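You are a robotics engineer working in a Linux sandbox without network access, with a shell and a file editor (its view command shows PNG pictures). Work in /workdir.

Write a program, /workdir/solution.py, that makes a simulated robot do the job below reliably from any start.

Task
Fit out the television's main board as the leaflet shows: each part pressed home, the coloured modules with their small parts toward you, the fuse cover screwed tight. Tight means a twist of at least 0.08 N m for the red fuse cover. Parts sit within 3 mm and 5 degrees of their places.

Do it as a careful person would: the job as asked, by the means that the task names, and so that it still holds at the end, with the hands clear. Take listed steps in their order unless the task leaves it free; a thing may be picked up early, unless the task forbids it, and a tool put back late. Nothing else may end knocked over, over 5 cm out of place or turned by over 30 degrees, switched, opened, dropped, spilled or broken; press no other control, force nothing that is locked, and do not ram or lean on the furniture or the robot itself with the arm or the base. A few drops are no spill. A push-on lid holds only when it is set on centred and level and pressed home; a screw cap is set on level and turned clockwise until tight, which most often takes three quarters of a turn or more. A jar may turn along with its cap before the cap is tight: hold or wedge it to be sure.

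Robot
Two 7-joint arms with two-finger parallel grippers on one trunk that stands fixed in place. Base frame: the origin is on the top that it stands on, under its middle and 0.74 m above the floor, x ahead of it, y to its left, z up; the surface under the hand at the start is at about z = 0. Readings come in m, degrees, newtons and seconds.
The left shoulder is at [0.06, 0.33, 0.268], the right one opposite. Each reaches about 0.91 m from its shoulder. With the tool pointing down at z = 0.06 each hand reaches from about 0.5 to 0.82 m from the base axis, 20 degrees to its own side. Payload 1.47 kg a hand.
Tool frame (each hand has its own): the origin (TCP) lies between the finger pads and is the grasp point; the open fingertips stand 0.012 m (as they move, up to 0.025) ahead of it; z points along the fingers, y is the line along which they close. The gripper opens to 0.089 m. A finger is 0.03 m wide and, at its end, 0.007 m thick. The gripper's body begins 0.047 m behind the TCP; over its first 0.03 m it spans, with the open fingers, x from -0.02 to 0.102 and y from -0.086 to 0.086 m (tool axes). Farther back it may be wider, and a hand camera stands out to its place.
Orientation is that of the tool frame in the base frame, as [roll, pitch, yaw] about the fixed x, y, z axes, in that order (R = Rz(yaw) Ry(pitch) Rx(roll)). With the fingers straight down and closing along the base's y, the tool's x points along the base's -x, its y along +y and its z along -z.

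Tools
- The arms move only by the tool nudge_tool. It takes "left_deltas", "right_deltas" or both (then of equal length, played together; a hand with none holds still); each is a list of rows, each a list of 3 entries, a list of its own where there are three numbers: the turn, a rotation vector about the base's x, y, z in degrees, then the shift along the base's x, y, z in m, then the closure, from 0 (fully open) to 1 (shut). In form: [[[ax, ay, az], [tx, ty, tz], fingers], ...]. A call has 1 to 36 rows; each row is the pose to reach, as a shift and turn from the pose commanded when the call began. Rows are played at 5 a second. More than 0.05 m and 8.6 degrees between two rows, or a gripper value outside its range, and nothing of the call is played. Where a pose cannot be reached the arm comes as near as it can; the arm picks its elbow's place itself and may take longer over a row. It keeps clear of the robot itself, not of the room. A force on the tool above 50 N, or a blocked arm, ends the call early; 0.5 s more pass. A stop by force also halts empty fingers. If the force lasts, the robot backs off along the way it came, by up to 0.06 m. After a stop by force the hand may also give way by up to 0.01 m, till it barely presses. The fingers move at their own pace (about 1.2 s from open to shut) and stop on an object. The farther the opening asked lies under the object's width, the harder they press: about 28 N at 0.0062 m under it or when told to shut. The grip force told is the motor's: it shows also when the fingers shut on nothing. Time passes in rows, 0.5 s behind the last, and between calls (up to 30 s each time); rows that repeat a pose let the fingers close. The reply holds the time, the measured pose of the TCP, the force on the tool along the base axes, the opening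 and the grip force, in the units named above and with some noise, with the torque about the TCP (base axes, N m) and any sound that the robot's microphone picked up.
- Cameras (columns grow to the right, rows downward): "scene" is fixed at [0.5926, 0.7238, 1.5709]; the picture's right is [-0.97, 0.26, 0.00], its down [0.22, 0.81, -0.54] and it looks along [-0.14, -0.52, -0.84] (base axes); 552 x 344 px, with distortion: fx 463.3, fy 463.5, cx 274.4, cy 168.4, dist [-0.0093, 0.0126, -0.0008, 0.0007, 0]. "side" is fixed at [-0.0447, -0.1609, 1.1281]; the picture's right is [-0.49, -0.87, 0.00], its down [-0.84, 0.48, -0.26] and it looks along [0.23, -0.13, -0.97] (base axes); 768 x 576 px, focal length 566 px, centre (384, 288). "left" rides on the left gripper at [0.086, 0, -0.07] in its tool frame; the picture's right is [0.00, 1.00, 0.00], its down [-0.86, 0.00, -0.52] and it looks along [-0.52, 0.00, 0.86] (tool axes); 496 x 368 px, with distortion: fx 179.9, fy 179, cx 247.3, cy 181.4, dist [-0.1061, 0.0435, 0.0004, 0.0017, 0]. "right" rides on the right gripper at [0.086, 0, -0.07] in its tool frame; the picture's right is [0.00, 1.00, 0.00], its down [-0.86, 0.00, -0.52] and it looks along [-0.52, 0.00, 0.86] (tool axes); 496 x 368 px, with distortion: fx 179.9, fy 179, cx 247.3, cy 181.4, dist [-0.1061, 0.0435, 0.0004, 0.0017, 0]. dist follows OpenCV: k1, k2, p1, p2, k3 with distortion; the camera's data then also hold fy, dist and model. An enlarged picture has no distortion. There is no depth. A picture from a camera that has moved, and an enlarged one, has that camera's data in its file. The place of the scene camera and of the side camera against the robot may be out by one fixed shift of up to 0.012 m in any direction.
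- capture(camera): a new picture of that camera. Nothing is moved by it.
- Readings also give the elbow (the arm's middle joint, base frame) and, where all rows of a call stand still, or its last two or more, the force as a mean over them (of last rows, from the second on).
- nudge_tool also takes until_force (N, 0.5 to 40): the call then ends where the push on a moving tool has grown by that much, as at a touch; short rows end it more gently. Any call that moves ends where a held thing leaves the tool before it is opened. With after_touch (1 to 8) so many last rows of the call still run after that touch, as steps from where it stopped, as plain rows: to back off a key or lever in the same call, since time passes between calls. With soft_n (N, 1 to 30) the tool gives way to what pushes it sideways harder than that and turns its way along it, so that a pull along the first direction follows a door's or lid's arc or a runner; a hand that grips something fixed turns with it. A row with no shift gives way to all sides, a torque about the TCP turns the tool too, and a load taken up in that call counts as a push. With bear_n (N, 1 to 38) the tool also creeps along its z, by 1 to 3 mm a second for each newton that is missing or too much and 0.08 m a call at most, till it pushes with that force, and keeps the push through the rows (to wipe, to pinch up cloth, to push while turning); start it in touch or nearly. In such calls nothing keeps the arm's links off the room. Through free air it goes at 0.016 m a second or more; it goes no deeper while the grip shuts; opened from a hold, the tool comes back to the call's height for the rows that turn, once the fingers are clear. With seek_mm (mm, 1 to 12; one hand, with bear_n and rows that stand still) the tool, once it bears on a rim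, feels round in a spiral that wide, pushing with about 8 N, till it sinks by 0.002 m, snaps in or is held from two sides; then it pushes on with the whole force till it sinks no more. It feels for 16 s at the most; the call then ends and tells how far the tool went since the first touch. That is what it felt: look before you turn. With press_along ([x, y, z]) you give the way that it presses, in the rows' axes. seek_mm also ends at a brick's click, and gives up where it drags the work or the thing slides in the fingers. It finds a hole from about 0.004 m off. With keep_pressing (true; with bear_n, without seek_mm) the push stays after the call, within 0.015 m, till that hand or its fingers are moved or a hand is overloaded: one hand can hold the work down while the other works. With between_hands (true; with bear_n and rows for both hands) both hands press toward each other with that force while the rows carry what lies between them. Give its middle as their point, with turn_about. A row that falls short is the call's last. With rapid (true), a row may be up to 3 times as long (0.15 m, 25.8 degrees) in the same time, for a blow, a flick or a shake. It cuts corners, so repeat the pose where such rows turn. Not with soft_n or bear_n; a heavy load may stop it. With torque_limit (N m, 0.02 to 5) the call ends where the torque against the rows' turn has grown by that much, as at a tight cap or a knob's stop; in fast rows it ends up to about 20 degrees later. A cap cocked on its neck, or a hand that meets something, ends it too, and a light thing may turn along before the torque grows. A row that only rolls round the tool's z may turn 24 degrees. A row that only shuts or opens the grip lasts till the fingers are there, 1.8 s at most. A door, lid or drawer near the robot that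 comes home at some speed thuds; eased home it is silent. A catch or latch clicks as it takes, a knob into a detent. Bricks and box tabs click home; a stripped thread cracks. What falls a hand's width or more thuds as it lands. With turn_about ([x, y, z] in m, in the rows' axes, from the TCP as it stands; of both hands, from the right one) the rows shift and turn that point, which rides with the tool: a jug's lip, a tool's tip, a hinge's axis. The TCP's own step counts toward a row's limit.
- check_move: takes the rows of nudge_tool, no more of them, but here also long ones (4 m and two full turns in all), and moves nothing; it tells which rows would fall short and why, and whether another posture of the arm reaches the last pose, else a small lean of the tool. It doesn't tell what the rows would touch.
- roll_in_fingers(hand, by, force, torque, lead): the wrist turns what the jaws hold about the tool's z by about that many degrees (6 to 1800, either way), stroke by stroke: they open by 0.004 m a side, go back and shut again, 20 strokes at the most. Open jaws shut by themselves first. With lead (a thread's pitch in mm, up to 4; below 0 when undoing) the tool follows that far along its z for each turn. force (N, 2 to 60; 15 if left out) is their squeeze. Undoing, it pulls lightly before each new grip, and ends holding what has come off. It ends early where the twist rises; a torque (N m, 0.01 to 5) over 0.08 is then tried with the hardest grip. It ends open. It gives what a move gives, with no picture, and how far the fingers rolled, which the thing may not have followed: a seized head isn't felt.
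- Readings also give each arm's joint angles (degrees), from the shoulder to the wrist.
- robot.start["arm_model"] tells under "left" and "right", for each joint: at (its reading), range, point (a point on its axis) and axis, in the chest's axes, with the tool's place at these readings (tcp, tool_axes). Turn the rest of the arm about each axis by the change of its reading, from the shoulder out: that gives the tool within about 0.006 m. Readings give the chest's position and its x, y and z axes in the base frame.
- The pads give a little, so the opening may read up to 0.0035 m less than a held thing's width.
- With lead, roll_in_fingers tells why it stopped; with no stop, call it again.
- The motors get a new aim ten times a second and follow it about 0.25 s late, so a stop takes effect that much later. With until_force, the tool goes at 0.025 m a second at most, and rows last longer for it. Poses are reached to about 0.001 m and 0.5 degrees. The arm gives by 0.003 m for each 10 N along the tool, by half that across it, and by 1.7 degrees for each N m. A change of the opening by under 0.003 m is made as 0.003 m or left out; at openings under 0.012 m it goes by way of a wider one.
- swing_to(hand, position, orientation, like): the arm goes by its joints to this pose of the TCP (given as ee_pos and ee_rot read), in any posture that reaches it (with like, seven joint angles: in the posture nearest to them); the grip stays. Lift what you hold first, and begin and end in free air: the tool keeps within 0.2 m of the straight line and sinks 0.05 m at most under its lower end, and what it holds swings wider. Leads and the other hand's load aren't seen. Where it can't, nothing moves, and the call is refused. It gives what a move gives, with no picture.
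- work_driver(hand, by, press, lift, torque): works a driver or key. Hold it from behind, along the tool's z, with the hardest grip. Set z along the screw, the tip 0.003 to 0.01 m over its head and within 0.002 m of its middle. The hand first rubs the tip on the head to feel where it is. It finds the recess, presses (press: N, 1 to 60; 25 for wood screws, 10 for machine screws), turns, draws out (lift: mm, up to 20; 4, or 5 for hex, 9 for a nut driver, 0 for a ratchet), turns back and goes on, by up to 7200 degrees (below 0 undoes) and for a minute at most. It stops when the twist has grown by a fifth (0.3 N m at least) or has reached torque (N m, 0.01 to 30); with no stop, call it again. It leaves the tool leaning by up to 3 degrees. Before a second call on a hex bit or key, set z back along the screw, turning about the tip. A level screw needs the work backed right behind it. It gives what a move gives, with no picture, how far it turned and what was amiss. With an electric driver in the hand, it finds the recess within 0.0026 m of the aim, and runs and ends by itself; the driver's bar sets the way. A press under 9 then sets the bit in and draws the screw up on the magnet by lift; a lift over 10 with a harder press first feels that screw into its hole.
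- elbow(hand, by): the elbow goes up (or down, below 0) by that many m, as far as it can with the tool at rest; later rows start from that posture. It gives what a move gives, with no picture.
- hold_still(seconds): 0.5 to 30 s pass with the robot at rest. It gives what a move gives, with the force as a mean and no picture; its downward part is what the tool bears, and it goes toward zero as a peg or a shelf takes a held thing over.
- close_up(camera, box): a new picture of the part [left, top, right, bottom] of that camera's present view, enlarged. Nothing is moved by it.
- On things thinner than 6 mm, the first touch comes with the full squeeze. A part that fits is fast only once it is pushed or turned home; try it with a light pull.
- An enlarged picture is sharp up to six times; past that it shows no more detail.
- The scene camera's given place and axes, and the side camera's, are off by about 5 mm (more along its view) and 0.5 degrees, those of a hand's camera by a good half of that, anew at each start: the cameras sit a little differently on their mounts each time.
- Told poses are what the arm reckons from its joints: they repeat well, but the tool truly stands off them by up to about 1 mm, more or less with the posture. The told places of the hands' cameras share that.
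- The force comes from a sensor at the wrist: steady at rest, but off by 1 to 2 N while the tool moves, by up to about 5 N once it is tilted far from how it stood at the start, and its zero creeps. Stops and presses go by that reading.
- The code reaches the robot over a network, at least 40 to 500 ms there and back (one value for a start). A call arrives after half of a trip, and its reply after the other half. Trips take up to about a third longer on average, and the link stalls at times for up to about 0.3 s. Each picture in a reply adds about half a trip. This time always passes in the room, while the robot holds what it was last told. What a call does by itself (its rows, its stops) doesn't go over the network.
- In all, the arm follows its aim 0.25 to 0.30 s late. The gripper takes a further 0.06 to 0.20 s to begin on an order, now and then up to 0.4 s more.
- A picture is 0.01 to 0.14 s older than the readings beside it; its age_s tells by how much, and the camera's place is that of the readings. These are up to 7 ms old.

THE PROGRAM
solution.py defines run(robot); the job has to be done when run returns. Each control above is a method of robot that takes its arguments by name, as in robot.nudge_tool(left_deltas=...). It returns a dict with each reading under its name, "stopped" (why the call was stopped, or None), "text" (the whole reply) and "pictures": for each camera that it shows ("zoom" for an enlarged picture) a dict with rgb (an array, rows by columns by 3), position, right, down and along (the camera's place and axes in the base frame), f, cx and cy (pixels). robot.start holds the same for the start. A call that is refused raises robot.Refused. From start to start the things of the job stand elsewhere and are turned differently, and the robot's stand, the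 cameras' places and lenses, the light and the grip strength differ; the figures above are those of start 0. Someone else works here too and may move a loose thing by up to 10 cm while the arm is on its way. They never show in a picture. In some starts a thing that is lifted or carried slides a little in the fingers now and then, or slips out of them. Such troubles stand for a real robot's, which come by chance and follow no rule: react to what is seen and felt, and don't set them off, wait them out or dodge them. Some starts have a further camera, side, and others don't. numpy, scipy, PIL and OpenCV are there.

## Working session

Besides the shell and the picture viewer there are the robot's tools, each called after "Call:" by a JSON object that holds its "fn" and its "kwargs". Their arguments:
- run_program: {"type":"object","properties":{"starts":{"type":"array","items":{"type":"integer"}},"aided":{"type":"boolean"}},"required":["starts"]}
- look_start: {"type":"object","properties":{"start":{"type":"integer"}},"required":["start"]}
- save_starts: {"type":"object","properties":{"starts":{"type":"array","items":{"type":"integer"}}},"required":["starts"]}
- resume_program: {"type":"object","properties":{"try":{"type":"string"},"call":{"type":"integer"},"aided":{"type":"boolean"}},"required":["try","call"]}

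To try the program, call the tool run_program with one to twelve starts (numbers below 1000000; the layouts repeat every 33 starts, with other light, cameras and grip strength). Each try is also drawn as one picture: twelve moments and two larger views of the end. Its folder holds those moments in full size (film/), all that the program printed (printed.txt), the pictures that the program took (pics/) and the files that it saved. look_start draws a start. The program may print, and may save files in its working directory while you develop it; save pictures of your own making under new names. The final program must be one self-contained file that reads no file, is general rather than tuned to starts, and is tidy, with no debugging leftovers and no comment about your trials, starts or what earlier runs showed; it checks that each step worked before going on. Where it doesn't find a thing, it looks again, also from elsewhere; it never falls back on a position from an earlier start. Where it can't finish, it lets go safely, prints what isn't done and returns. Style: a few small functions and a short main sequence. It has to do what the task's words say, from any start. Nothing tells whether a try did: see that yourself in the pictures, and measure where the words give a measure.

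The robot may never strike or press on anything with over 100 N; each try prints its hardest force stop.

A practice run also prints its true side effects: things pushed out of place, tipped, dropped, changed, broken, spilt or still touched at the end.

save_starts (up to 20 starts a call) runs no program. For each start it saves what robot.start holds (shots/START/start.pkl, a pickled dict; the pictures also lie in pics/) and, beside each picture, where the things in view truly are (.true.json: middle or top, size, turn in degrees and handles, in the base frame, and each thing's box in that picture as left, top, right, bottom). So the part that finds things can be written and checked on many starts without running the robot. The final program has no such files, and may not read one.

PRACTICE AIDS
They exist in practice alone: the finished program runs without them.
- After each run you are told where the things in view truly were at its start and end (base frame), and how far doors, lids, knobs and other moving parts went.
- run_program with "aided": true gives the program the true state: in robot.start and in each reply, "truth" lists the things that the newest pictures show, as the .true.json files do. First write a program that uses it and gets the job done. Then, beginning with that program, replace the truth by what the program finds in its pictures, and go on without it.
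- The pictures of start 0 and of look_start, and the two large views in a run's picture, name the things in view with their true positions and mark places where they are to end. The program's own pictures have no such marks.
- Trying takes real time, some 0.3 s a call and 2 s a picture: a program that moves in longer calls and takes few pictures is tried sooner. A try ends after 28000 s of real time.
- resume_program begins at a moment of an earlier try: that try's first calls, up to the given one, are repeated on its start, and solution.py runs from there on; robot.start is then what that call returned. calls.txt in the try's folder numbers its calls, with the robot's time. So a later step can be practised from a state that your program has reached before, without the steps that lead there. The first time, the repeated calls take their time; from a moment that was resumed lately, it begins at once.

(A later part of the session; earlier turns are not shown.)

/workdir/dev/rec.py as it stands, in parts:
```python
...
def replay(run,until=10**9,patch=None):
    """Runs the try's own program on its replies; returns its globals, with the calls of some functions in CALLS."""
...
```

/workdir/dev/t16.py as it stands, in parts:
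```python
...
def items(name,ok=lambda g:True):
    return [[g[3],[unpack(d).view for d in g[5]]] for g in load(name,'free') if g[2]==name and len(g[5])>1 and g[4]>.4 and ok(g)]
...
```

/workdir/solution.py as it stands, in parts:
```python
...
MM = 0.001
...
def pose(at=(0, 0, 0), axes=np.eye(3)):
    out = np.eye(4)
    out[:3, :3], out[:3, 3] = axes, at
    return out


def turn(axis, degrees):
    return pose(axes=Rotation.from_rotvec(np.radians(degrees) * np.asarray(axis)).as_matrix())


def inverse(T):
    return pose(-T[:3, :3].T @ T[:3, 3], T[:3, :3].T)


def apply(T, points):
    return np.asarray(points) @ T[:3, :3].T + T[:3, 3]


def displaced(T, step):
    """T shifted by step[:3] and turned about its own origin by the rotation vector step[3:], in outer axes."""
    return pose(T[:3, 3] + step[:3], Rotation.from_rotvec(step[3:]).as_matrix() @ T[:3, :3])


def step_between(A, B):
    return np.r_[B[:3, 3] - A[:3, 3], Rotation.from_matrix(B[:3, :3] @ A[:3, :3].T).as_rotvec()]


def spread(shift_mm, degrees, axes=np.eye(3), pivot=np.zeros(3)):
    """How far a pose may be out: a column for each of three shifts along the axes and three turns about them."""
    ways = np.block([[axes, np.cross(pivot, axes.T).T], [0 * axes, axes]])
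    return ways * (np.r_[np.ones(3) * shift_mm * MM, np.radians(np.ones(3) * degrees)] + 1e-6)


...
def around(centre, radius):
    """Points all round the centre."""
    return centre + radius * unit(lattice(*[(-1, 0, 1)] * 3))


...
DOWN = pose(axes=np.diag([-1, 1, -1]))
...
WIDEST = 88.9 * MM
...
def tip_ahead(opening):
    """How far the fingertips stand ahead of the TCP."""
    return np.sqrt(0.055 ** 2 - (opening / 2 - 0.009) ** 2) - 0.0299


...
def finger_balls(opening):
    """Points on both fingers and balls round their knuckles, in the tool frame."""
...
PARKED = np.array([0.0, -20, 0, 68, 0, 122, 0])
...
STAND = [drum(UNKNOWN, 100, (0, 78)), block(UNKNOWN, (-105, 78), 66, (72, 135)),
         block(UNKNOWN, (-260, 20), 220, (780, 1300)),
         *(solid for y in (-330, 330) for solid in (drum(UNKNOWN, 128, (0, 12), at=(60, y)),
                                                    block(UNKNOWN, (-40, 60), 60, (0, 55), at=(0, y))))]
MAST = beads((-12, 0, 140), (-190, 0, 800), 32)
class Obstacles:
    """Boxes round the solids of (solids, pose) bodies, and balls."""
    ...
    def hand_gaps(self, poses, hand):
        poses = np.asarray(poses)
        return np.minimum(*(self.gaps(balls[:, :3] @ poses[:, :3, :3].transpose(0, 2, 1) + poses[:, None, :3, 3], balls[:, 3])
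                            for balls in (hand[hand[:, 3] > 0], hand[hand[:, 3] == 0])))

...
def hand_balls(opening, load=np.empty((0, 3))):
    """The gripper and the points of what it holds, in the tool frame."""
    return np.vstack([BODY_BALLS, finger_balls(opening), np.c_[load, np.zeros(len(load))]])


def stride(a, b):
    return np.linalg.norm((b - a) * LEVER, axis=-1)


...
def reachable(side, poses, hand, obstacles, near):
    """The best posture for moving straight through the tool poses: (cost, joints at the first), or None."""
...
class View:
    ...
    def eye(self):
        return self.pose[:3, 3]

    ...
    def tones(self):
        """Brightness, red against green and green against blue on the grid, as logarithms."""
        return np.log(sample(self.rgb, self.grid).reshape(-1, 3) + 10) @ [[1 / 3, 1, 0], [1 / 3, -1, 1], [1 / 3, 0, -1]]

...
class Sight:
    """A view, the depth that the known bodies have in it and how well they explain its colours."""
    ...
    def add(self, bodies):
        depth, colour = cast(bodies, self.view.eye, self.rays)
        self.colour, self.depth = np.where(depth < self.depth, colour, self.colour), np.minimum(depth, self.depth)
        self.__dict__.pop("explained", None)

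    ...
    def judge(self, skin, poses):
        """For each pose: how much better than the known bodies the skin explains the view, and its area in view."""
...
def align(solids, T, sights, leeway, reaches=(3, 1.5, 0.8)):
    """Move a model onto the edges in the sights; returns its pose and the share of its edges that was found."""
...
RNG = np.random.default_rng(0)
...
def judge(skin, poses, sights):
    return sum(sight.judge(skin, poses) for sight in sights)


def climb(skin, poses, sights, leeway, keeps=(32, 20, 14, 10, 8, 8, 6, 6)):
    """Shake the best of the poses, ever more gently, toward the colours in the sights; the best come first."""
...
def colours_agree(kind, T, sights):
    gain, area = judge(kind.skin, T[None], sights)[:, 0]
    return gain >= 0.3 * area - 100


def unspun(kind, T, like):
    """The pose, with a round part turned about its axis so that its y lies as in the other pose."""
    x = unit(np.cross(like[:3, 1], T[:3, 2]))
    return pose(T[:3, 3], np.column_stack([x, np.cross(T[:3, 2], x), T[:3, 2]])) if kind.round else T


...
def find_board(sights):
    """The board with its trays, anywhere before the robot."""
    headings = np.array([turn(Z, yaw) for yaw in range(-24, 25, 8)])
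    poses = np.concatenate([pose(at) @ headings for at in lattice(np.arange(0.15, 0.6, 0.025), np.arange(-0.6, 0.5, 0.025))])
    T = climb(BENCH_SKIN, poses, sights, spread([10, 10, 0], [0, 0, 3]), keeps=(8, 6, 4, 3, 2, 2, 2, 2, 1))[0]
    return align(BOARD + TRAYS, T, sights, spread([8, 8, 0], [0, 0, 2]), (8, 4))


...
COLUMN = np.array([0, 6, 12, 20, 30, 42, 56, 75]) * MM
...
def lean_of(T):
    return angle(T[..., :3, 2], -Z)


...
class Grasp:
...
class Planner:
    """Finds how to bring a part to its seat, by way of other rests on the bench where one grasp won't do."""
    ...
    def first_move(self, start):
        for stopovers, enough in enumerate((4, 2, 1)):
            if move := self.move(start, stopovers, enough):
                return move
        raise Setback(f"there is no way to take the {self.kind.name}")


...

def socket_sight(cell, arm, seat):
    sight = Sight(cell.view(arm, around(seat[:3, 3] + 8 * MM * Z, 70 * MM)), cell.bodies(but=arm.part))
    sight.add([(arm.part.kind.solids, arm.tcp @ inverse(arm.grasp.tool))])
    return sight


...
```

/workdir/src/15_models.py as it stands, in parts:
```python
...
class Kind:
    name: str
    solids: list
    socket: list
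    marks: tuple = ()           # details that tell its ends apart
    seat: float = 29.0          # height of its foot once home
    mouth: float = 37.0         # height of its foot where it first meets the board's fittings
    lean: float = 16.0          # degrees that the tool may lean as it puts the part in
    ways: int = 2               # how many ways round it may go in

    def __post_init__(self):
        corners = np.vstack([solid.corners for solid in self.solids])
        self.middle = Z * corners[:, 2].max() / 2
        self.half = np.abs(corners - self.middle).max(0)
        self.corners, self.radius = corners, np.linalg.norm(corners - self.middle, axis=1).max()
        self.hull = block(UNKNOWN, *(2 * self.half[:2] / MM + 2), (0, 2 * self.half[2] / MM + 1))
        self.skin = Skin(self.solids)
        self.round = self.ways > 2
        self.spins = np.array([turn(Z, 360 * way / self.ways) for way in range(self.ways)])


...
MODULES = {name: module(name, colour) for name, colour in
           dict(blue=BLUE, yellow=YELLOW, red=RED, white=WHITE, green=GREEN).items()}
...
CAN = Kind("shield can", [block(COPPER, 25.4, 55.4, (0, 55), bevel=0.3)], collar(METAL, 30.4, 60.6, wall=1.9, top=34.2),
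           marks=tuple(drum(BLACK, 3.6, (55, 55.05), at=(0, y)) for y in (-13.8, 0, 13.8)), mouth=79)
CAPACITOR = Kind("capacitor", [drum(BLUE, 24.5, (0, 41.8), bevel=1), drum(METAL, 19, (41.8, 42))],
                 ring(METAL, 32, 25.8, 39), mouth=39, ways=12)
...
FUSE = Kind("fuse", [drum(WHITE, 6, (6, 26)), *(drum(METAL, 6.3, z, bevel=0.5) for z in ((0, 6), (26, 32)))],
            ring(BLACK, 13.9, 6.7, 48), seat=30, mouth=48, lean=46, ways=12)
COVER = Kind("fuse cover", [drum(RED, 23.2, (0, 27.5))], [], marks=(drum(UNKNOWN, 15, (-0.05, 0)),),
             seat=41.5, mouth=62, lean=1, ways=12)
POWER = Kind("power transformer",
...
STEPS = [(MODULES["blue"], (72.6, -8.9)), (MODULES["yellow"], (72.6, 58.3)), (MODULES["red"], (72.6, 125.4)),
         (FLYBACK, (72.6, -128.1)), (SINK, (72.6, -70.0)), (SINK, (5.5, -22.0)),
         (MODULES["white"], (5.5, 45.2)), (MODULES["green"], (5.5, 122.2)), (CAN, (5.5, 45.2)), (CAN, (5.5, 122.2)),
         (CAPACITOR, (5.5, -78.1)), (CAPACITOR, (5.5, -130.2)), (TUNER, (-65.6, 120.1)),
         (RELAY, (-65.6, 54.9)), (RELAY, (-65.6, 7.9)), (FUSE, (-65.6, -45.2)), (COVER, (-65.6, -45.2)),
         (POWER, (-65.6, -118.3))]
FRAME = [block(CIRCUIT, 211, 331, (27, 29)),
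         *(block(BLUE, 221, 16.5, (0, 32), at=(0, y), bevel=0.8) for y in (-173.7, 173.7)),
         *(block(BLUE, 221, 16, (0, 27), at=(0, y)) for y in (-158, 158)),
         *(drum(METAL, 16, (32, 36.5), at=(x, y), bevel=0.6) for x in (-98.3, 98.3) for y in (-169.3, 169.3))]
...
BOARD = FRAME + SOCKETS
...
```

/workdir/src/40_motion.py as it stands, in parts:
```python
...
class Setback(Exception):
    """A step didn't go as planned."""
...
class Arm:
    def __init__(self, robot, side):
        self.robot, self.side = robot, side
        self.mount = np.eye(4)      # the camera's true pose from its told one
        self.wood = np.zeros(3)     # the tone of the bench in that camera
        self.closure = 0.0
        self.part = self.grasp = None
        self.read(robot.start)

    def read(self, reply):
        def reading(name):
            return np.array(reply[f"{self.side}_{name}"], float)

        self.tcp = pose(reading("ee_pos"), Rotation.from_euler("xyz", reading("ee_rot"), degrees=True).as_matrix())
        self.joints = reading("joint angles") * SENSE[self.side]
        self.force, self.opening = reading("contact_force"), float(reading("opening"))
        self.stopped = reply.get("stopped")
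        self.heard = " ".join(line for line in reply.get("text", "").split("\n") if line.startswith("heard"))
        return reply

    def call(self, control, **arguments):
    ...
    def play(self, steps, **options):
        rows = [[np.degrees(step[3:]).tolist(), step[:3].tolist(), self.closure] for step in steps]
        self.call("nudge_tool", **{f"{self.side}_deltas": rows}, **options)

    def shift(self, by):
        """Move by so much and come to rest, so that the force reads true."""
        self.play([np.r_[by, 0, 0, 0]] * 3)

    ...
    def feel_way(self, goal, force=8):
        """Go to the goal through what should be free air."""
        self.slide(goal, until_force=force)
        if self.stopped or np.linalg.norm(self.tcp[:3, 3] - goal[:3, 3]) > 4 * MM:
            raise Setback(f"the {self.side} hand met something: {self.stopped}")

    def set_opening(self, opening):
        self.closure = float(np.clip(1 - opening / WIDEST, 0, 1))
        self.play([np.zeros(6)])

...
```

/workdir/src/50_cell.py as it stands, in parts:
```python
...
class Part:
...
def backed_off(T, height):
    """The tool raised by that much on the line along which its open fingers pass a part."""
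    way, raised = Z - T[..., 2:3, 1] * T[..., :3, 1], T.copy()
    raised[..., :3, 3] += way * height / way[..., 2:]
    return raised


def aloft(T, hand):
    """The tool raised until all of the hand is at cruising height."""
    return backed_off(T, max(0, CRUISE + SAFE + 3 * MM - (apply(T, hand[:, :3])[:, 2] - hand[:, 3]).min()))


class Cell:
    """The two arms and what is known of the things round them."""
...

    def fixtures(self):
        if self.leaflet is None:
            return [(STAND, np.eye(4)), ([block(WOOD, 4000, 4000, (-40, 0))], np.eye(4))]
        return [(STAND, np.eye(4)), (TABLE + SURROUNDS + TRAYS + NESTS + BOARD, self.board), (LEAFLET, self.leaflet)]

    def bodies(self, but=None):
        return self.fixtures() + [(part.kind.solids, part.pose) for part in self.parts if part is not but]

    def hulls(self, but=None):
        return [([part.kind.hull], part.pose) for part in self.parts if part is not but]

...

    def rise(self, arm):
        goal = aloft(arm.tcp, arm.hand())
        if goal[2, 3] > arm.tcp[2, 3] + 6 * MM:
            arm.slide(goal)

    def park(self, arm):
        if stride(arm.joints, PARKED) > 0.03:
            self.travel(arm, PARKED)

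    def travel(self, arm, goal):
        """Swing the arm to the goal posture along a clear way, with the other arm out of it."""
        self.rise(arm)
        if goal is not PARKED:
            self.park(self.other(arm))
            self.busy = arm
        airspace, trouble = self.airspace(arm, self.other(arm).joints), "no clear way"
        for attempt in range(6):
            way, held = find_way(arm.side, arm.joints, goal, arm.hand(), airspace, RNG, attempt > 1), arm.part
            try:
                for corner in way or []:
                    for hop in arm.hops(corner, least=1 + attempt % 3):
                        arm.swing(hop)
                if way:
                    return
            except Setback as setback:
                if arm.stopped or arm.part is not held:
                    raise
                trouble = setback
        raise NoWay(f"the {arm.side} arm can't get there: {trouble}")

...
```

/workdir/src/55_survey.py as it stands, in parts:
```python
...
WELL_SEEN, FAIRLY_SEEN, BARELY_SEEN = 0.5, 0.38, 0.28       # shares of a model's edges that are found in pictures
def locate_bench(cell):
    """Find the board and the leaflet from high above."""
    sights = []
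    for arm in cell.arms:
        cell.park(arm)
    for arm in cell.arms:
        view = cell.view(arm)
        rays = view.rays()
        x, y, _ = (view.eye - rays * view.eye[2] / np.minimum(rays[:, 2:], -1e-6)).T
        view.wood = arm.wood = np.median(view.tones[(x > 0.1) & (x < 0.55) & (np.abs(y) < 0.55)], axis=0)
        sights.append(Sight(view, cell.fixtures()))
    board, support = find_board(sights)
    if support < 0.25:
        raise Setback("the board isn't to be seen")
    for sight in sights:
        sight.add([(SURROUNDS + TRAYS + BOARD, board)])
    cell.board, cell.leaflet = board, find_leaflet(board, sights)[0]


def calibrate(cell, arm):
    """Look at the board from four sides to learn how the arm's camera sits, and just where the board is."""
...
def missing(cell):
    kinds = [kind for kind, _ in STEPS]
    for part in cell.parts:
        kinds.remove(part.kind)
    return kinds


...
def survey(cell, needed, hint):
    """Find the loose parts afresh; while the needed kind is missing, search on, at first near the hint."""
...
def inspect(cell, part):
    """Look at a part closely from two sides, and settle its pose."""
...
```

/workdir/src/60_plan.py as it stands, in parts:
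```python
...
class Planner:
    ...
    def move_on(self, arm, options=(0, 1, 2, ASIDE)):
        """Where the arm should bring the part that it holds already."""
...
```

```bash
cd /workdir && python3 - <<'EOF'
import re
def sub(f,a,b):
    s=open(f).read(); assert s.count(a)==1,(f,a,s.count(a)); open(f,'w').write(s.replace(a,b))
sub('src/15_models.py','''    ways: int = 2               # how many ways round it may go in
''','''    ways: int = 2               # how many ways round it may go in
    push: float = 38.0          # newtons that it is pressed with at most
    snaps: bool = True          # whether it is heard to go home
''')
sub('src/15_models.py','for y in (-13.8, 0, 13.8)), mouth=79)','for y in (-13.8, 0, 13.8)),\n           mouth=79, push=20, snaps=False)')
sub('src/15_models.py','seat=30, mouth=48, lean=46, ways=12)','seat=30, mouth=48, lean=46, ways=12, push=12, snaps=False)')
sub('src/15_models.py','seat=41.5, mouth=62, lean=1, ways=12)','seat=41.5, mouth=62, lean=1, ways=12, push=3, snaps=False)')
sub('src/40_motion.py','''        self.heard = " ".join(line for line in reply.get("text", "").split("\\n") if line.startswith("heard"))
''','''        self.snapped |= any(line.startswith("heard") and "snap" in line for line in reply.get("text", "").split("\\n"))
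''')
sub('src/40_motion.py','''        self.closure = 0.0
''','''        self.closure, self.snapped = 0.0, False
''')
sub('src/55_survey.py','''    """Find the board and the leaflet from high above."""
    sights = []
    for arm in cell.arms:
        cell.park(arm)
    for arm in cell.arms:
        view = cell.view(arm)
        rays = view.rays()
        x, y, _ = (view.eye - rays * view.eye[2] / np.minimum(rays[:, 2:], -1e-6)).T
        view.wood = arm.wood = np.median(view.tones[(x > 0.1) & (x < 0.55) & (np.abs(y) < 0.55)], axis=0)
        sights.append(Sight(view, cell.fixtures()))
    board, support = find_board(sights)
    if support < 0.25:
        raise Setback("the board isn't to be seen")
''','''    """Find the board and the leaflet from high above; while the board doesn't show, look from other sides too."""
    sights = []
    for swivel in (0, 25, -25):
        for arm in cell.arms:
            cell.travel(arm, PARKED + swivel * np.eye(7)[0])
            view = cell.view(arm)
            rays = view.rays()
            x, y, _ = (view.eye - rays * view.eye[2] / np.minimum(rays[:, 2:], -1e-6)).T
            view.wood = arm.wood = np.median(view.tones[(x > 0.1) & (x < 0.55) & (np.abs(y) < 0.55)], axis=0)
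            sights.append(Sight(view, cell.fixtures()))
        board, support = find_board(sights)
        if support > 0.25:
            break
    else:
        raise Setback("the board isn't to be seen")
''')
sub('src/50_cell.py','''        self.rise(arm)
        if goal is not PARKED:
            self.park(self.other(arm))
            self.busy = arm
''','''        self.rise(arm)
        if goal is not PARKED:
            self.park(self.other(arm))
            self.busy = arm
        if stride(arm.joints, goal) < 5 * MM:
            return
''')
EOF
cat > src/70_handle.py <<'EOF'
# ---------------------------------------------------------------- carrying a part

GIVE = 0.3 * MM         # how far the arm gives for each newton


def raised(T, height):
    return pose(height * Z) @ T


def sight_of(cell, arm, part):
    return Sight(cell.view(arm, around(part.middle, part.kind.radius + 18 * MM)), cell.bodies(but=part))


def take(cell, part, move):
    """Go to the part, make sure that it is still there, and grip it."""
    arm, kind, grasp = move.arm, part.kind, move.grasp
    cell.travel(arm, move.take.joints)
    arm.set_opening(WIDEST)
    sights = [sight_of(cell, arm, part)]
    fingers = apply(part.pose @ grasp.tool, finger_balls(WIDEST)[:, :3])
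    height = apply(part.pose, kind.corners)[:, 2].max() - fingers[:, 2].min() + 15 * MM
    arm.set_opening(move.take.opening)
    arm.feel_way(backed_off(part.pose @ grasp.tool, height))
    sights.append(sight_of(cell, arm, part))
    T, support = align(kind.solids, part.pose, sights, spread([2, 2, 1], [1.5, 1.5, 3]), (2.5, 1.2, 0.8))
    if support < BARELY_SEEN or not colours_agree(kind, T, sights[1:]):
        raise Setback(f"the {kind.name} isn't where it was")
    part.pose = unspun(kind, T, part.pose)
    arm.feel_way(part.pose @ grasp.tool)
    tool = centred(inverse(part.pose) @ arm.tcp, grasp.tool)
    arm.set_opening(0)
    firm = -4.5 * MM < arm.opening - grasp.width < 1.5 * MM
    if not firm and not (move.stopovers == ASIDE and arm.opening > kind.half.min()):
        arm.set_opening(move.take.opening)
        raise Setback(f"the fingers didn't close well on the {kind.name}")
    arm.part, arm.grasp = part, Grasp(tool, grasp.width if firm else arm.opening)


def centred(tool, planned):
    """The grasp once the fingers have squared the part up between them."""
    step = step_between(planned, tool)
    closing = planned[:3, 1]
    return displaced(planned, np.r_[step[:3] - closing * (step[:3] @ closing), closing * (step[3:] @ closing)])


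def lift(cell, arm):
    """Raise the part to cruising height, after drawing it out from under the board's edge if need be."""
    hand, eaves = arm.hand(), Obstacles([(FRAME[:1], cell.board), (STAND, np.eye(4))], MAST)

    def room(T):
        return eaves.hand_gaps([raised(T, height) for height in COLUMN[1:]], hand).min()

    if room(arm.tcp) < 1 * MM:
        shifts = [pose(20 * MM * turn(Z, heading)[:3, 0] + 1 * MM * Z) for heading in range(0, 360, 30)]
        arm.feel_way(max((shift @ arm.tcp for shift in shifts), key=room), force=12)
    cell.rise(arm, until_force=25)


def check_hold(cell, arm):
    """See how the part sits in the fingers, since it may have slid."""
    part, kind, axes = arm.part, arm.part.kind, arm.tcp[:3, :3]
    part.pose = expected = arm.tcp @ inverse(arm.grasp.tool)
    sights, pivot = [sight_of(cell, arm, part)], arm.tcp[:3, 3] + 15 * MM * axes[:, 2] - expected[:3, 3]
    fits = [align(kind.solids, expected, sights, spread([0.6, 0.4, 0.6], [0.4, 1.5, 0.4], axes, pivot), (1.5, 0.8, 0.5))]
    slid = climb(kind.skin, expected[None], sights, spread([4, 0, 4], [0, 8, 0], axes), keeps=(1, 6, 6, 5, 4, 4, 3))
    fits += [align(kind.solids, T, sights, spread([3, 0.4, 3], [0.4, 6, 0.4], axes, pivot), (3, 1.5, 0.8, 0.5))
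             for T in (expected, *slid[:2])]

    def score(fit):
        slide = np.linalg.norm(apply(fit[0], kind.corners) - apply(expected, kind.corners), axis=1).mean()
        return fit[1] + 0.06 * (fit is fits[0]) - 0.01 * slide / MM

    part.pose = unspun(kind, max(fits, key=score)[0], expected)
    arm.grasp = Grasp(inverse(part.pose) @ arm.tcp, arm.grasp.width)


def touch_down(arm, floor, pace):
    """Go down till something is felt, to the height floor at most; returns the force as it read before."""
    rest = arm.force
    arm.slide(raised(arm.tcp, floor - arm.tcp[2, 3]), pace, until_force=2.5)
    arm.shift(0 * Z)
    return rest


def let_go(cell, arm, opening, rest):
    """Take the push off, open the fingers and lift the hand away."""
    arm.shift(Z * max(0, arm.force[2] - rest[2] - 1) * GIVE)
    part, arm.part = arm.part, None
    part.pose = arm.tcp @ inverse(arm.grasp.tool)
    arm.set_opening(opening)
    cell.rise(arm)


def set_down(cell, arm, put):
    """Carry the part to a place on the bench and leave it there."""
    cell.travel(arm, put.joints)
    check_hold(cell, arm)
    tool = put.pose @ arm.grasp.tool
    arm.feel_way(aloft(tool, arm.hand()))
    arm.feel_way(raised(tool, 5 * MM))
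    let_go(cell, arm, put.opening, touch_down(arm, tool[2, 3] - 7 * MM, 1 * MM))
EOF
cat > src/75_fasten.py <<'EOF'
# ---------------------------------------------------------------- making a part fast

def socket_sight(cell, arm, seat):
    sight = Sight(cell.view(arm, around(seat[:3, 3] + 8 * MM * Z, 70 * MM)), cell.bodies(but=arm.part))
    sight.add([(arm.part.kind.solids, arm.tcp @ inverse(arm.grasp.tool))])
    return sight


def line_up(cell, arm, seat, sights):
    """Bring the part just over its socket; returns the tool's height once the part is home."""
    kind = arm.part.kind
    height = (kind.mouth - kind.seat) * MM
    arm.feel_way(raised(seat @ arm.grasp.tool, height + 14 * MM))
    check_hold(cell, arm)
    leeway = spread(1.2, 0.15, pivot=seat[:3, 3] - cell.board[:3, 3])
    board, support = align(BOARD, cell.board, [*sights, socket_sight(cell, arm, seat)], leeway, (2, 1, 0.6))
    if support < BARELY_SEEN:
        raise Setback(f"the socket for the {kind.name} isn't to be seen")
    home = pose(apply(board @ inverse(cell.board), seat[:3, 3]), seat[:3, :3]) @ arm.grasp.tool
    arm.feel_way(raised(home, height + 4 * MM))
    arm.slide(raised(home, height + 3 * MM))
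    return home[2, 3]


def press(arm, rest, floor, force):
    """Push on in small steps, yielding sideways, till a snap, that force or that height; then take the push off."""
    start, ordered = arm.tcp[:3, 3], np.zeros(3)
    while not arm.snapped and arm.force[2] - rest[2] < force and arm.tcp[2, 3] > floor:
        step = (0.25 * MM * (arm.force - rest) + 0.6 * (start - arm.tcp[:3, 3])) * [1, 1, 0] - 2 * MM * Z
        arm.shift(step)
        ordered += step
        if arm.stopped:
            return
    arm.shift(arm.tcp[:3, 3] - start - ordered)


def screw_home(arm, home):
    """Turn the cover clockwise; tells whether it came tight well down its thread. If not, it is taken off again."""
    cover, arm.part = arm.part, None
    for _ in range(3):
        arm.call("roll_in_fingers", hand=arm.side, by=1500, force=20, torque=0.14, lead=2)
        if arm.stopped:
            break
    tight = "torque asked for" in (arm.stopped or "") and arm.tcp[2, 3] < home + 2 * MM
    if not tight:
        arm.call("roll_in_fingers", hand=arm.side, by=-1500, force=20, lead=-2)
        arm.set_opening(0)
    arm.part = cover
    return tight


def insert(cell, arm, put):
    """Carry the part to its socket and make it fast there; every second try feels round for the socket."""
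    part, kind = arm.part, arm.part.kind
    cell.travel(arm, put.joints)
    sights, arm.snapped = [socket_sight(cell, arm, put.pose)], False
    for attempt in range(4):
        home = line_up(cell, arm, put.pose, sights)
        rest = touch_down(arm, home - 3 * MM, 2 * MM)
        if attempt % 2 and kind is not COVER:
            arm.play([np.zeros(6)] * 2, bear_n=10, seek_mm=4, press_along=[0, 0, -1])
        press(arm, rest, home - 3 * MM, kind.push)
        left = arm.tcp[2, 3] - home
        if kind is COVER:
            done = left < 10 * MM and screw_home(arm, home)
        elif kind.snaps:
            done = arm.snapped or (attempt >= (3 if kind in MODULES.values() else 1) and left < (kind.mouth - kind.seat - 1) * MM)
        else:
            done = left < 2.5 * MM
        if done:
            let_go(cell, arm, put.opening, rest)
            part.pose = put.pose
            part.home = arm.snapped if kind.snaps else looks_seated(cell, arm, part)
            return
    raise Setback(f"the {kind.name} doesn't go in")


def misfit(kind, T, seat):
    """How far a pose is from the seat: across and in height, and in degrees."""
    T = unspun(kind, T, seat)
    step = min((step_between(seat @ spin, T) for spin in kind.spins), key=lambda step: step[3:] @ step[3:])
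    return np.array([np.linalg.norm(step[:2]), abs(step[2]), np.degrees(np.linalg.norm(step[3:]))])


def looks_seated(cell, arm, part):
    """Whether the hand's camera, from where it is, sees the part in the place where it should be."""
    sights = [sight_of(cell, arm, part)]
    T, support = align(part.kind.solids, part.pose, sights, spread([1, 1, 2], 2), (2.5, 1.2, 0.8))
    return support > BARELY_SEEN and colours_agree(part.kind, T, sights) and (misfit(part.kind, T, part.pose) < FITTED).all()


def press_with_fingertips(cell, part, seat):
    """Press home a part that stands in its socket; tells whether it went all the way."""
    hand, top, options = hand_balls(0.0), apply(seat, 2 * part.kind.middle) + tip_ahead(0) * Z, []
    for arm, yaw in itertools.product(cell.arms, range(0, 360, 30)):
        T, obstacles = pose(top) @ turn(Z, yaw) @ DOWN, cell.obstacles(arm, cell.hulls(but=part))
        if obstacles.hand_gaps([T], hand)[0] > 2 * MM:
            if reach := reachable(arm.side, [aloft(T, hand), T], hand, obstacles, arm.joints):
                options.append((*reach, arm, T))
    if not options:
        return False
    _, joints, arm, T = min(options, key=lambda option: option[0])
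    cell.travel(arm, joints)
    arm.set_opening(0)
    arm.feel_way(raised(T, part.pose[2, 3] - seat[2, 3] + 6 * MM))
    arm.snapped = False
    press(arm, touch_down(arm, top[2] - 3 * MM, 2 * MM), top[2] - 3 * MM, part.kind.push + 3)
    down = arm.snapped or abs(arm.tcp[2, 3] - top[2]) < 2 * MM
    cell.rise(arm)
    return down
EOF
cat > src/80_job.py <<'EOF'
# ---------------------------------------------------------------- the job

def carry(cell, part, move, seat, whim):
    """Take the part and bring it where the move ends, or else somewhere safe; the hand is empty afterwards."""
    arm = move.arm
    take(cell, part, move)
    for attempt in range(1, 6):
        try:
            lift(cell, arm)
            return (set_down if move.stopovers else insert)(cell, arm, move.put)
        except Setback:
            if not arm.part:
                raise
            move = Planner(cell, part, seat, whim + attempt).move_on(arm, (0, 1, 2, ASIDE)[attempt // 2:]) or move
    let_go(cell, arm, arm.opening + 8 * MM, touch_down(arm, 0, 5 * MM))
    raise Setback(f"the {part.kind.name} can't be brought anywhere")


def make_room(cell, part, seat, whim):
    """Put aside a loose neighbour that hems the part in."""
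    for other in sorted(cell.loose(), key=lambda other: np.linalg.norm(other.middle - part.middle))[1:4]:
        if np.linalg.norm(other.middle - part.middle) < 0.13:
            inspect(cell, other)
            if move := Planner(cell, other, seat, whim).first_move([ASIDE]):
                return carry(cell, other, move, seat, whim)
    raise Setback(f"the {part.kind.name} can't be got at")


def fetch(cell, kind, seat, whim):
    """Bring a part of that kind home, in as many moves as it takes."""
    if not cell.loose(kind):
        cell.mistakes.clear()
        cell.parts.append(Part(kind, seat))     # it may have dropped into its socket
    part = min(cell.loose(kind), key=lambda part: np.linalg.norm(part.middle - seat[:3, 3]) + 0.3 * whim * RNG.random())
    pressed = kind is COVER
    for _ in range(8):
        inspect(cell, part)
        if not pressed and (misfit(kind, part.pose, seat) < [4 * MM, (kind.mouth - kind.seat + 1.5) * MM, 10]).all():
            pressed, part.home = True, press_with_fingertips(cell, part, seat)
        elif move := Planner(cell, part, seat, whim).first_move():
            carry(cell, part, move, seat, whim)
        else:
            make_room(cell, part, seat, whim)
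        if part.home:
            part.pose = seat
            return
    raise Setback(f"the {kind.name} won't stay where it is put")


def fit(cell, kind, seat):
    """Do one step of the leaflet; after a setback, look round afresh and try again."""
    for attempt in range(10):
        try:
            if attempt or not cell.loose(kind):
                survey(cell, kind, cell.busy.tcp[:3, 3])
            return fetch(cell, kind, seat, whim=0.3 * attempt)
        except Setback as setback:
            trouble = setback
    raise trouble


def get_bearings(cell):
    for _ in range(3):
        try:
            locate_bench(cell)
            for arm in cell.arms:
                calibrate(cell, arm)
            return
        except Setback as setback:
            trouble = setback
    raise trouble
EOF
cat > src/90_main.py <<'EOF'
def run(robot):
    cell, steps = Cell(robot), list(STEPS)
    try:
        get_bearings(cell)
        while steps:
            kind, at = steps[0]
            fit(cell, kind, cell.board @ pose(np.r_[at, kind.seat] * MM))
            steps.pop(0)
    except Setback as setback:
        print(f"Stopped: {setback}. Not fitted: {', '.join(kind.name for kind, _ in steps)}.")
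    for arm in cell.arms:
        with suppress(Setback):
            cell.park(arm)
EOF
python3 - <<'EOF'
def sub(f,a,b):
    s=open(f).read(); assert s.count(a)==1,(f,a,s.count(a)); open(f,'w').write(s.replace(a,b))
sub('/workdir/src/50_cell.py','''    def fixtures(self):''','''    def loose(self, kind=None):
        return [part for part in self.parts if not part.home and kind in (None, part.kind)]

    def fixtures(self):''')
sub('/workdir/src/50_cell.py','''    def rise(self, arm):
        goal = aloft(arm.tcp, arm.hand())
        if goal[2, 3] > arm.tcp[2, 3] + 6 * MM:
            arm.slide(goal)
''','''    def rise(self, arm, **options):
        goal = aloft(arm.tcp, arm.hand())
        if goal[2, 3] > arm.tcp[2, 3] + 6 * MM:
            arm.slide(goal, **options)
            if arm.stopped:
                raise Setback(f"the {arm.side} hand is caught: {arm.stopped}")
''')
sub('/workdir/src/75_fasten.py','''def socket_sight(''','''FITTED = np.array([3 * MM, 3 * MM, 5])      # how far a part may be from its seat: across, in height and in degrees


def socket_sight(''')
EOF
cat > dev/hooks.py <<'EOF'
# dev only: logging and recording
import time,os,pickle,traceback,functools,re
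np.set_printoptions(precision=1,suppress=True,linewidth=220)
REPLAY=globals().get('REPLAY')
LOG=open('log.txt' if not REPLAY else '/tmp/replay.log','w'); NOW=[0,0]; TRUTH={}; TRACE=[]
START=int(os.getcwd().split('start')[-1]) if not REPLAY else REPLAY-132000
def P(*a): print('%4d %5.0f'%tuple(NOW),*a,file=LOG,flush=True)
def S6(A,B,axes=np.eye(3)): s=step_between(A,B); return np.r_[s[:3]@axes*1e3,np.degrees(s[3:]@axes)]
def PS(T,k): return '%s z%s y%s'%(apply(T,k.middle)*1e3,(T[:3,2]*100).round().astype(int),(T[:3,1]*100).round().astype(int))
class Recorder:
    def __init__(s,robot):
        s.r=robot; s.Refused=robot.Refused; s.start=robot.start; s.f=open('rec.pkl','wb') if not REPLAY else None; s.dump(('start',{},s.slim(robot.start,True)))
    def slim(s,r,all=False):
        r=dict(r); r['pictures']={k:{**p,'rgb':cv2.imencode('.png',p['rgb'])[1]} for k,p in r.get('pictures',{}).items() if all or k=='zoom'} if s.f else {}
        return r
    def dump(s,x):
        if s.f: pickle.dump(x,s.f); s.f.flush()
    def __getattr__(s,name):
        def f(**kw):
            try: r=getattr(s.r,name)(**kw)
            except s.Refused as e:
                NOW[0]+=1; s.dump((name,kw,str(e))); P('   REFUSED',name,str(e)[:150]); raise
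            NOW[0]+=1; NOW[1]=r.get('t',NOW[1]); s.dump((name,kw,s.slim(r)))
            TRUTH['last']=r.get('truth',[])
            h=[l for l in r.get('text','').split('\n') if l.startswith('heard') and l!='heard: snap']
            if h or (r.get('stopped') and 'as much as was asked' not in r['stopped']): P('   .',name,str(r.get('stopped'))[:75],h)
            if name=='roll_in_fingers' or 'seek_mm' in kw: P('   text',re.sub(r'\n(left|right|chest|t:)[^\n]*','','\n'+r['text']).replace('\n',' | ')[:300])
            return r
        return f
def near_truth(part):
    ts=[t for t in TRUTH.get('last',[]) if np.linalg.norm(np.array(t['centre'])-part.middle)<.02]
    return ' '.join('T[%s %s %s %s %s]'%(t['name'][:6],(part.middle-t['centre'])*1e3,t['yaw'],t['tilt'],t['foot_top_z']) for t in ts)
def wrap(name,after=None,before=None,owner=None):
    f=getattr(owner,name) if owner else globals()[name]
    def g(*a,**k):
        pre=before(*a,**k) if before else None; t=time.process_time()
        r=f(*a,**k)
        if after:
            m=after(r,pre,*a,**k)
            if m is not None: P(name+('(%.0fs)'%(time.process_time()-t))*(time.process_time()-t>1.5),m)
        return r
    setattr(owner,name,g) if owner else globals().__setitem__(name,g)
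ALIGNS=[]
wrap('align',lambda r,p,*a,**k:ALIGNS.append(r))
wrap('locate_bench',lambda r,p,c:'%s leaflet %s'%(c.board[:3,3]*1e3,(inverse(c.board)@c.leaflet)[:3,3]*1e3))
wrap('calibrate',lambda r,p,c,a:'%s mount %s board %s'%(a.side,S6(np.eye(4),a.mount),S6(np.eye(4),c.board)))
wrap('survey',lambda r,p,c,*a:'missing %s '%[k.name for k in missing(c)]+'; '.join('%s %s'%(q.kind.name[:6],(q.middle*1e3).round().astype(int)) for q in c.parts if not q.home))
wrap('pinpoint',lambda r,p,k,g,s,tumbled=False:'  %s %s sup %.2f gain %s%s'%(k.name,PS(r[0],k),r[1],judge(k.skin,r[0][None],s)[:,0].round(),' tumbled'*tumbled))
wrap('inspect',lambda r,p,c,q:'%s moved %s %s'%(q.kind.name,(q.middle-p)*1e3,near_truth(q)),lambda c,q:q.middle)
def _mv(m,p,s,*a,**k): return 'NONE' if not m else '%s stopovers %d cost %.1f lean %.0f/%.0f w %.1f open %.0f/%.0f tool %s to %s'%(m.arm.side,m.stopovers,m.put.cost+(m.take.cost if m.take else 0),lean_of(s.start@m.grasp.tool),lean_of(m.put.pose@m.grasp.tool),m.grasp.width*1e3,m.take.opening*1e3 if m.take else 0,m.put.opening*1e3,m.grasp.tool[:3,3]*1e3,m.put.pose[:3,3]*1e3)
wrap('first_move',_mv,owner=Planner); wrap('move_on',_mv,owner=Planner)
wrap('take',lambda r,p,c,q,m:'  sup %.2f refined %s opening %.1f'%(ALIGNS[-1][1],S6(p,q.pose),m.arm.opening*1e3),lambda c,q,m:q.pose)
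wrap('check_hold',lambda r,p,c,a:'  sup %s change %s z%s %s'%(' '.join('%.2f'%f[1] for f in ALIGNS[-4:]),S6(inverse(p),inverse(a.grasp.tool)),(a.part.pose[:3,2]*100).round().astype(int),near_truth(a.part)),lambda c,a:a.grasp.tool)
wrap('line_up',lambda r,p,c,a,seat,s:(TRACE.__setitem__(slice(None),[r]),'  sup %.2f socket %s'%(ALIGNS[-1][1],(apply(ALIGNS[-1][0]@inverse(c.board),seat[:3,3])-seat[:3,3])*1e3))[1])
wrap('touch_down',lambda r,p,a,fl,*x:'  by %s force %s over floor %.1f'%(S6(p,a.tcp)[:3],a.force-r,(a.tcp[2,3]-fl)*1e3),lambda a,*x:a.tcp)
STEPLOG=[]
wrap('shift',lambda r,p,a,by:STEPLOG.append((a.tcp[:3,3],a.force)),owner=Arm)
wrap('press',lambda r,p,a,rest,fl,f:'  %s %s xy %s left %s'%('SNAP' if a.snapped else 'nosnap',' '.join('%.1f:%.0f'%((x[2]-fl)*1e3-3,F[2]-rest[2]) for x,F in STEPLOG),(a.tcp[:2,3]-p[:2,3])*1e3,a.force-rest),lambda a,*x:(STEPLOG.clear(),a.tcp)[1])
wrap('screw_home',lambda r,p,a,h:'%s left %.1f'%(r,(a.tcp[2,3]-h)*1e3))
wrap('looks_seated',lambda r,p,c,a,q:'  %s sup %.2f misfit %s %s'%(r,ALIGNS[-1][1],misfit(q.kind,ALIGNS[-1][0],q.pose)*[1e3,1e3,1],near_truth(q)))
wrap('press_with_fingertips',lambda r,p,*a:str(r))
wrap('insert',lambda r,p,c,a,put:(p.kind.snaps and looks_seated(c,a,p),'RESULT %s %s'%(p.kind.name,p.home))[1],lambda c,a,put:a.part)
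wrap('fit',None,lambda c,k,s:P('==== STEP',sum(q.home for q in c.parts),k.name))
_init=Setback.__init__
def _sb(s,m): _init(s,m); P('SETBACK',m)
Setback.__init__=_sb
_run=run
def run(robot):
    t0=time.time()
    try: _run(Recorder(robot))
    except Exception: P(traceback.format_exc())
    finally: P('END wall %.0f cpu %.0f'%(time.time()-t0,time.process_time()))
EOF
cat > dev/build.py <<'EOF'
import sys,glob
files=sorted(glob.glob('/workdir/src/[0-9]*.py'))+sys.argv[1:]
open('/workdir/solution.py','w').write('\n\n'.join(open(f).read().rstrip()+'\n' for f in files))
EOF
python3 dev/build.py dev/hooks.py && python3 -m pyflakes solution.py 2>&1 | head; python3 -c "import ast;ast.parse(open('/workdir/solution.py').read())"; df -h /workdir | tail -1; du -sh runs; nproc; free -g
```

```text
python3.13: No module named pyflakes
/dev/vda        252G  3.2G   79G   4% /
820M	runs
2
               total        used        free      shared  buff/cache   available
Mem:               3           0           3           0           0           3
Swap:              0           0           0
```

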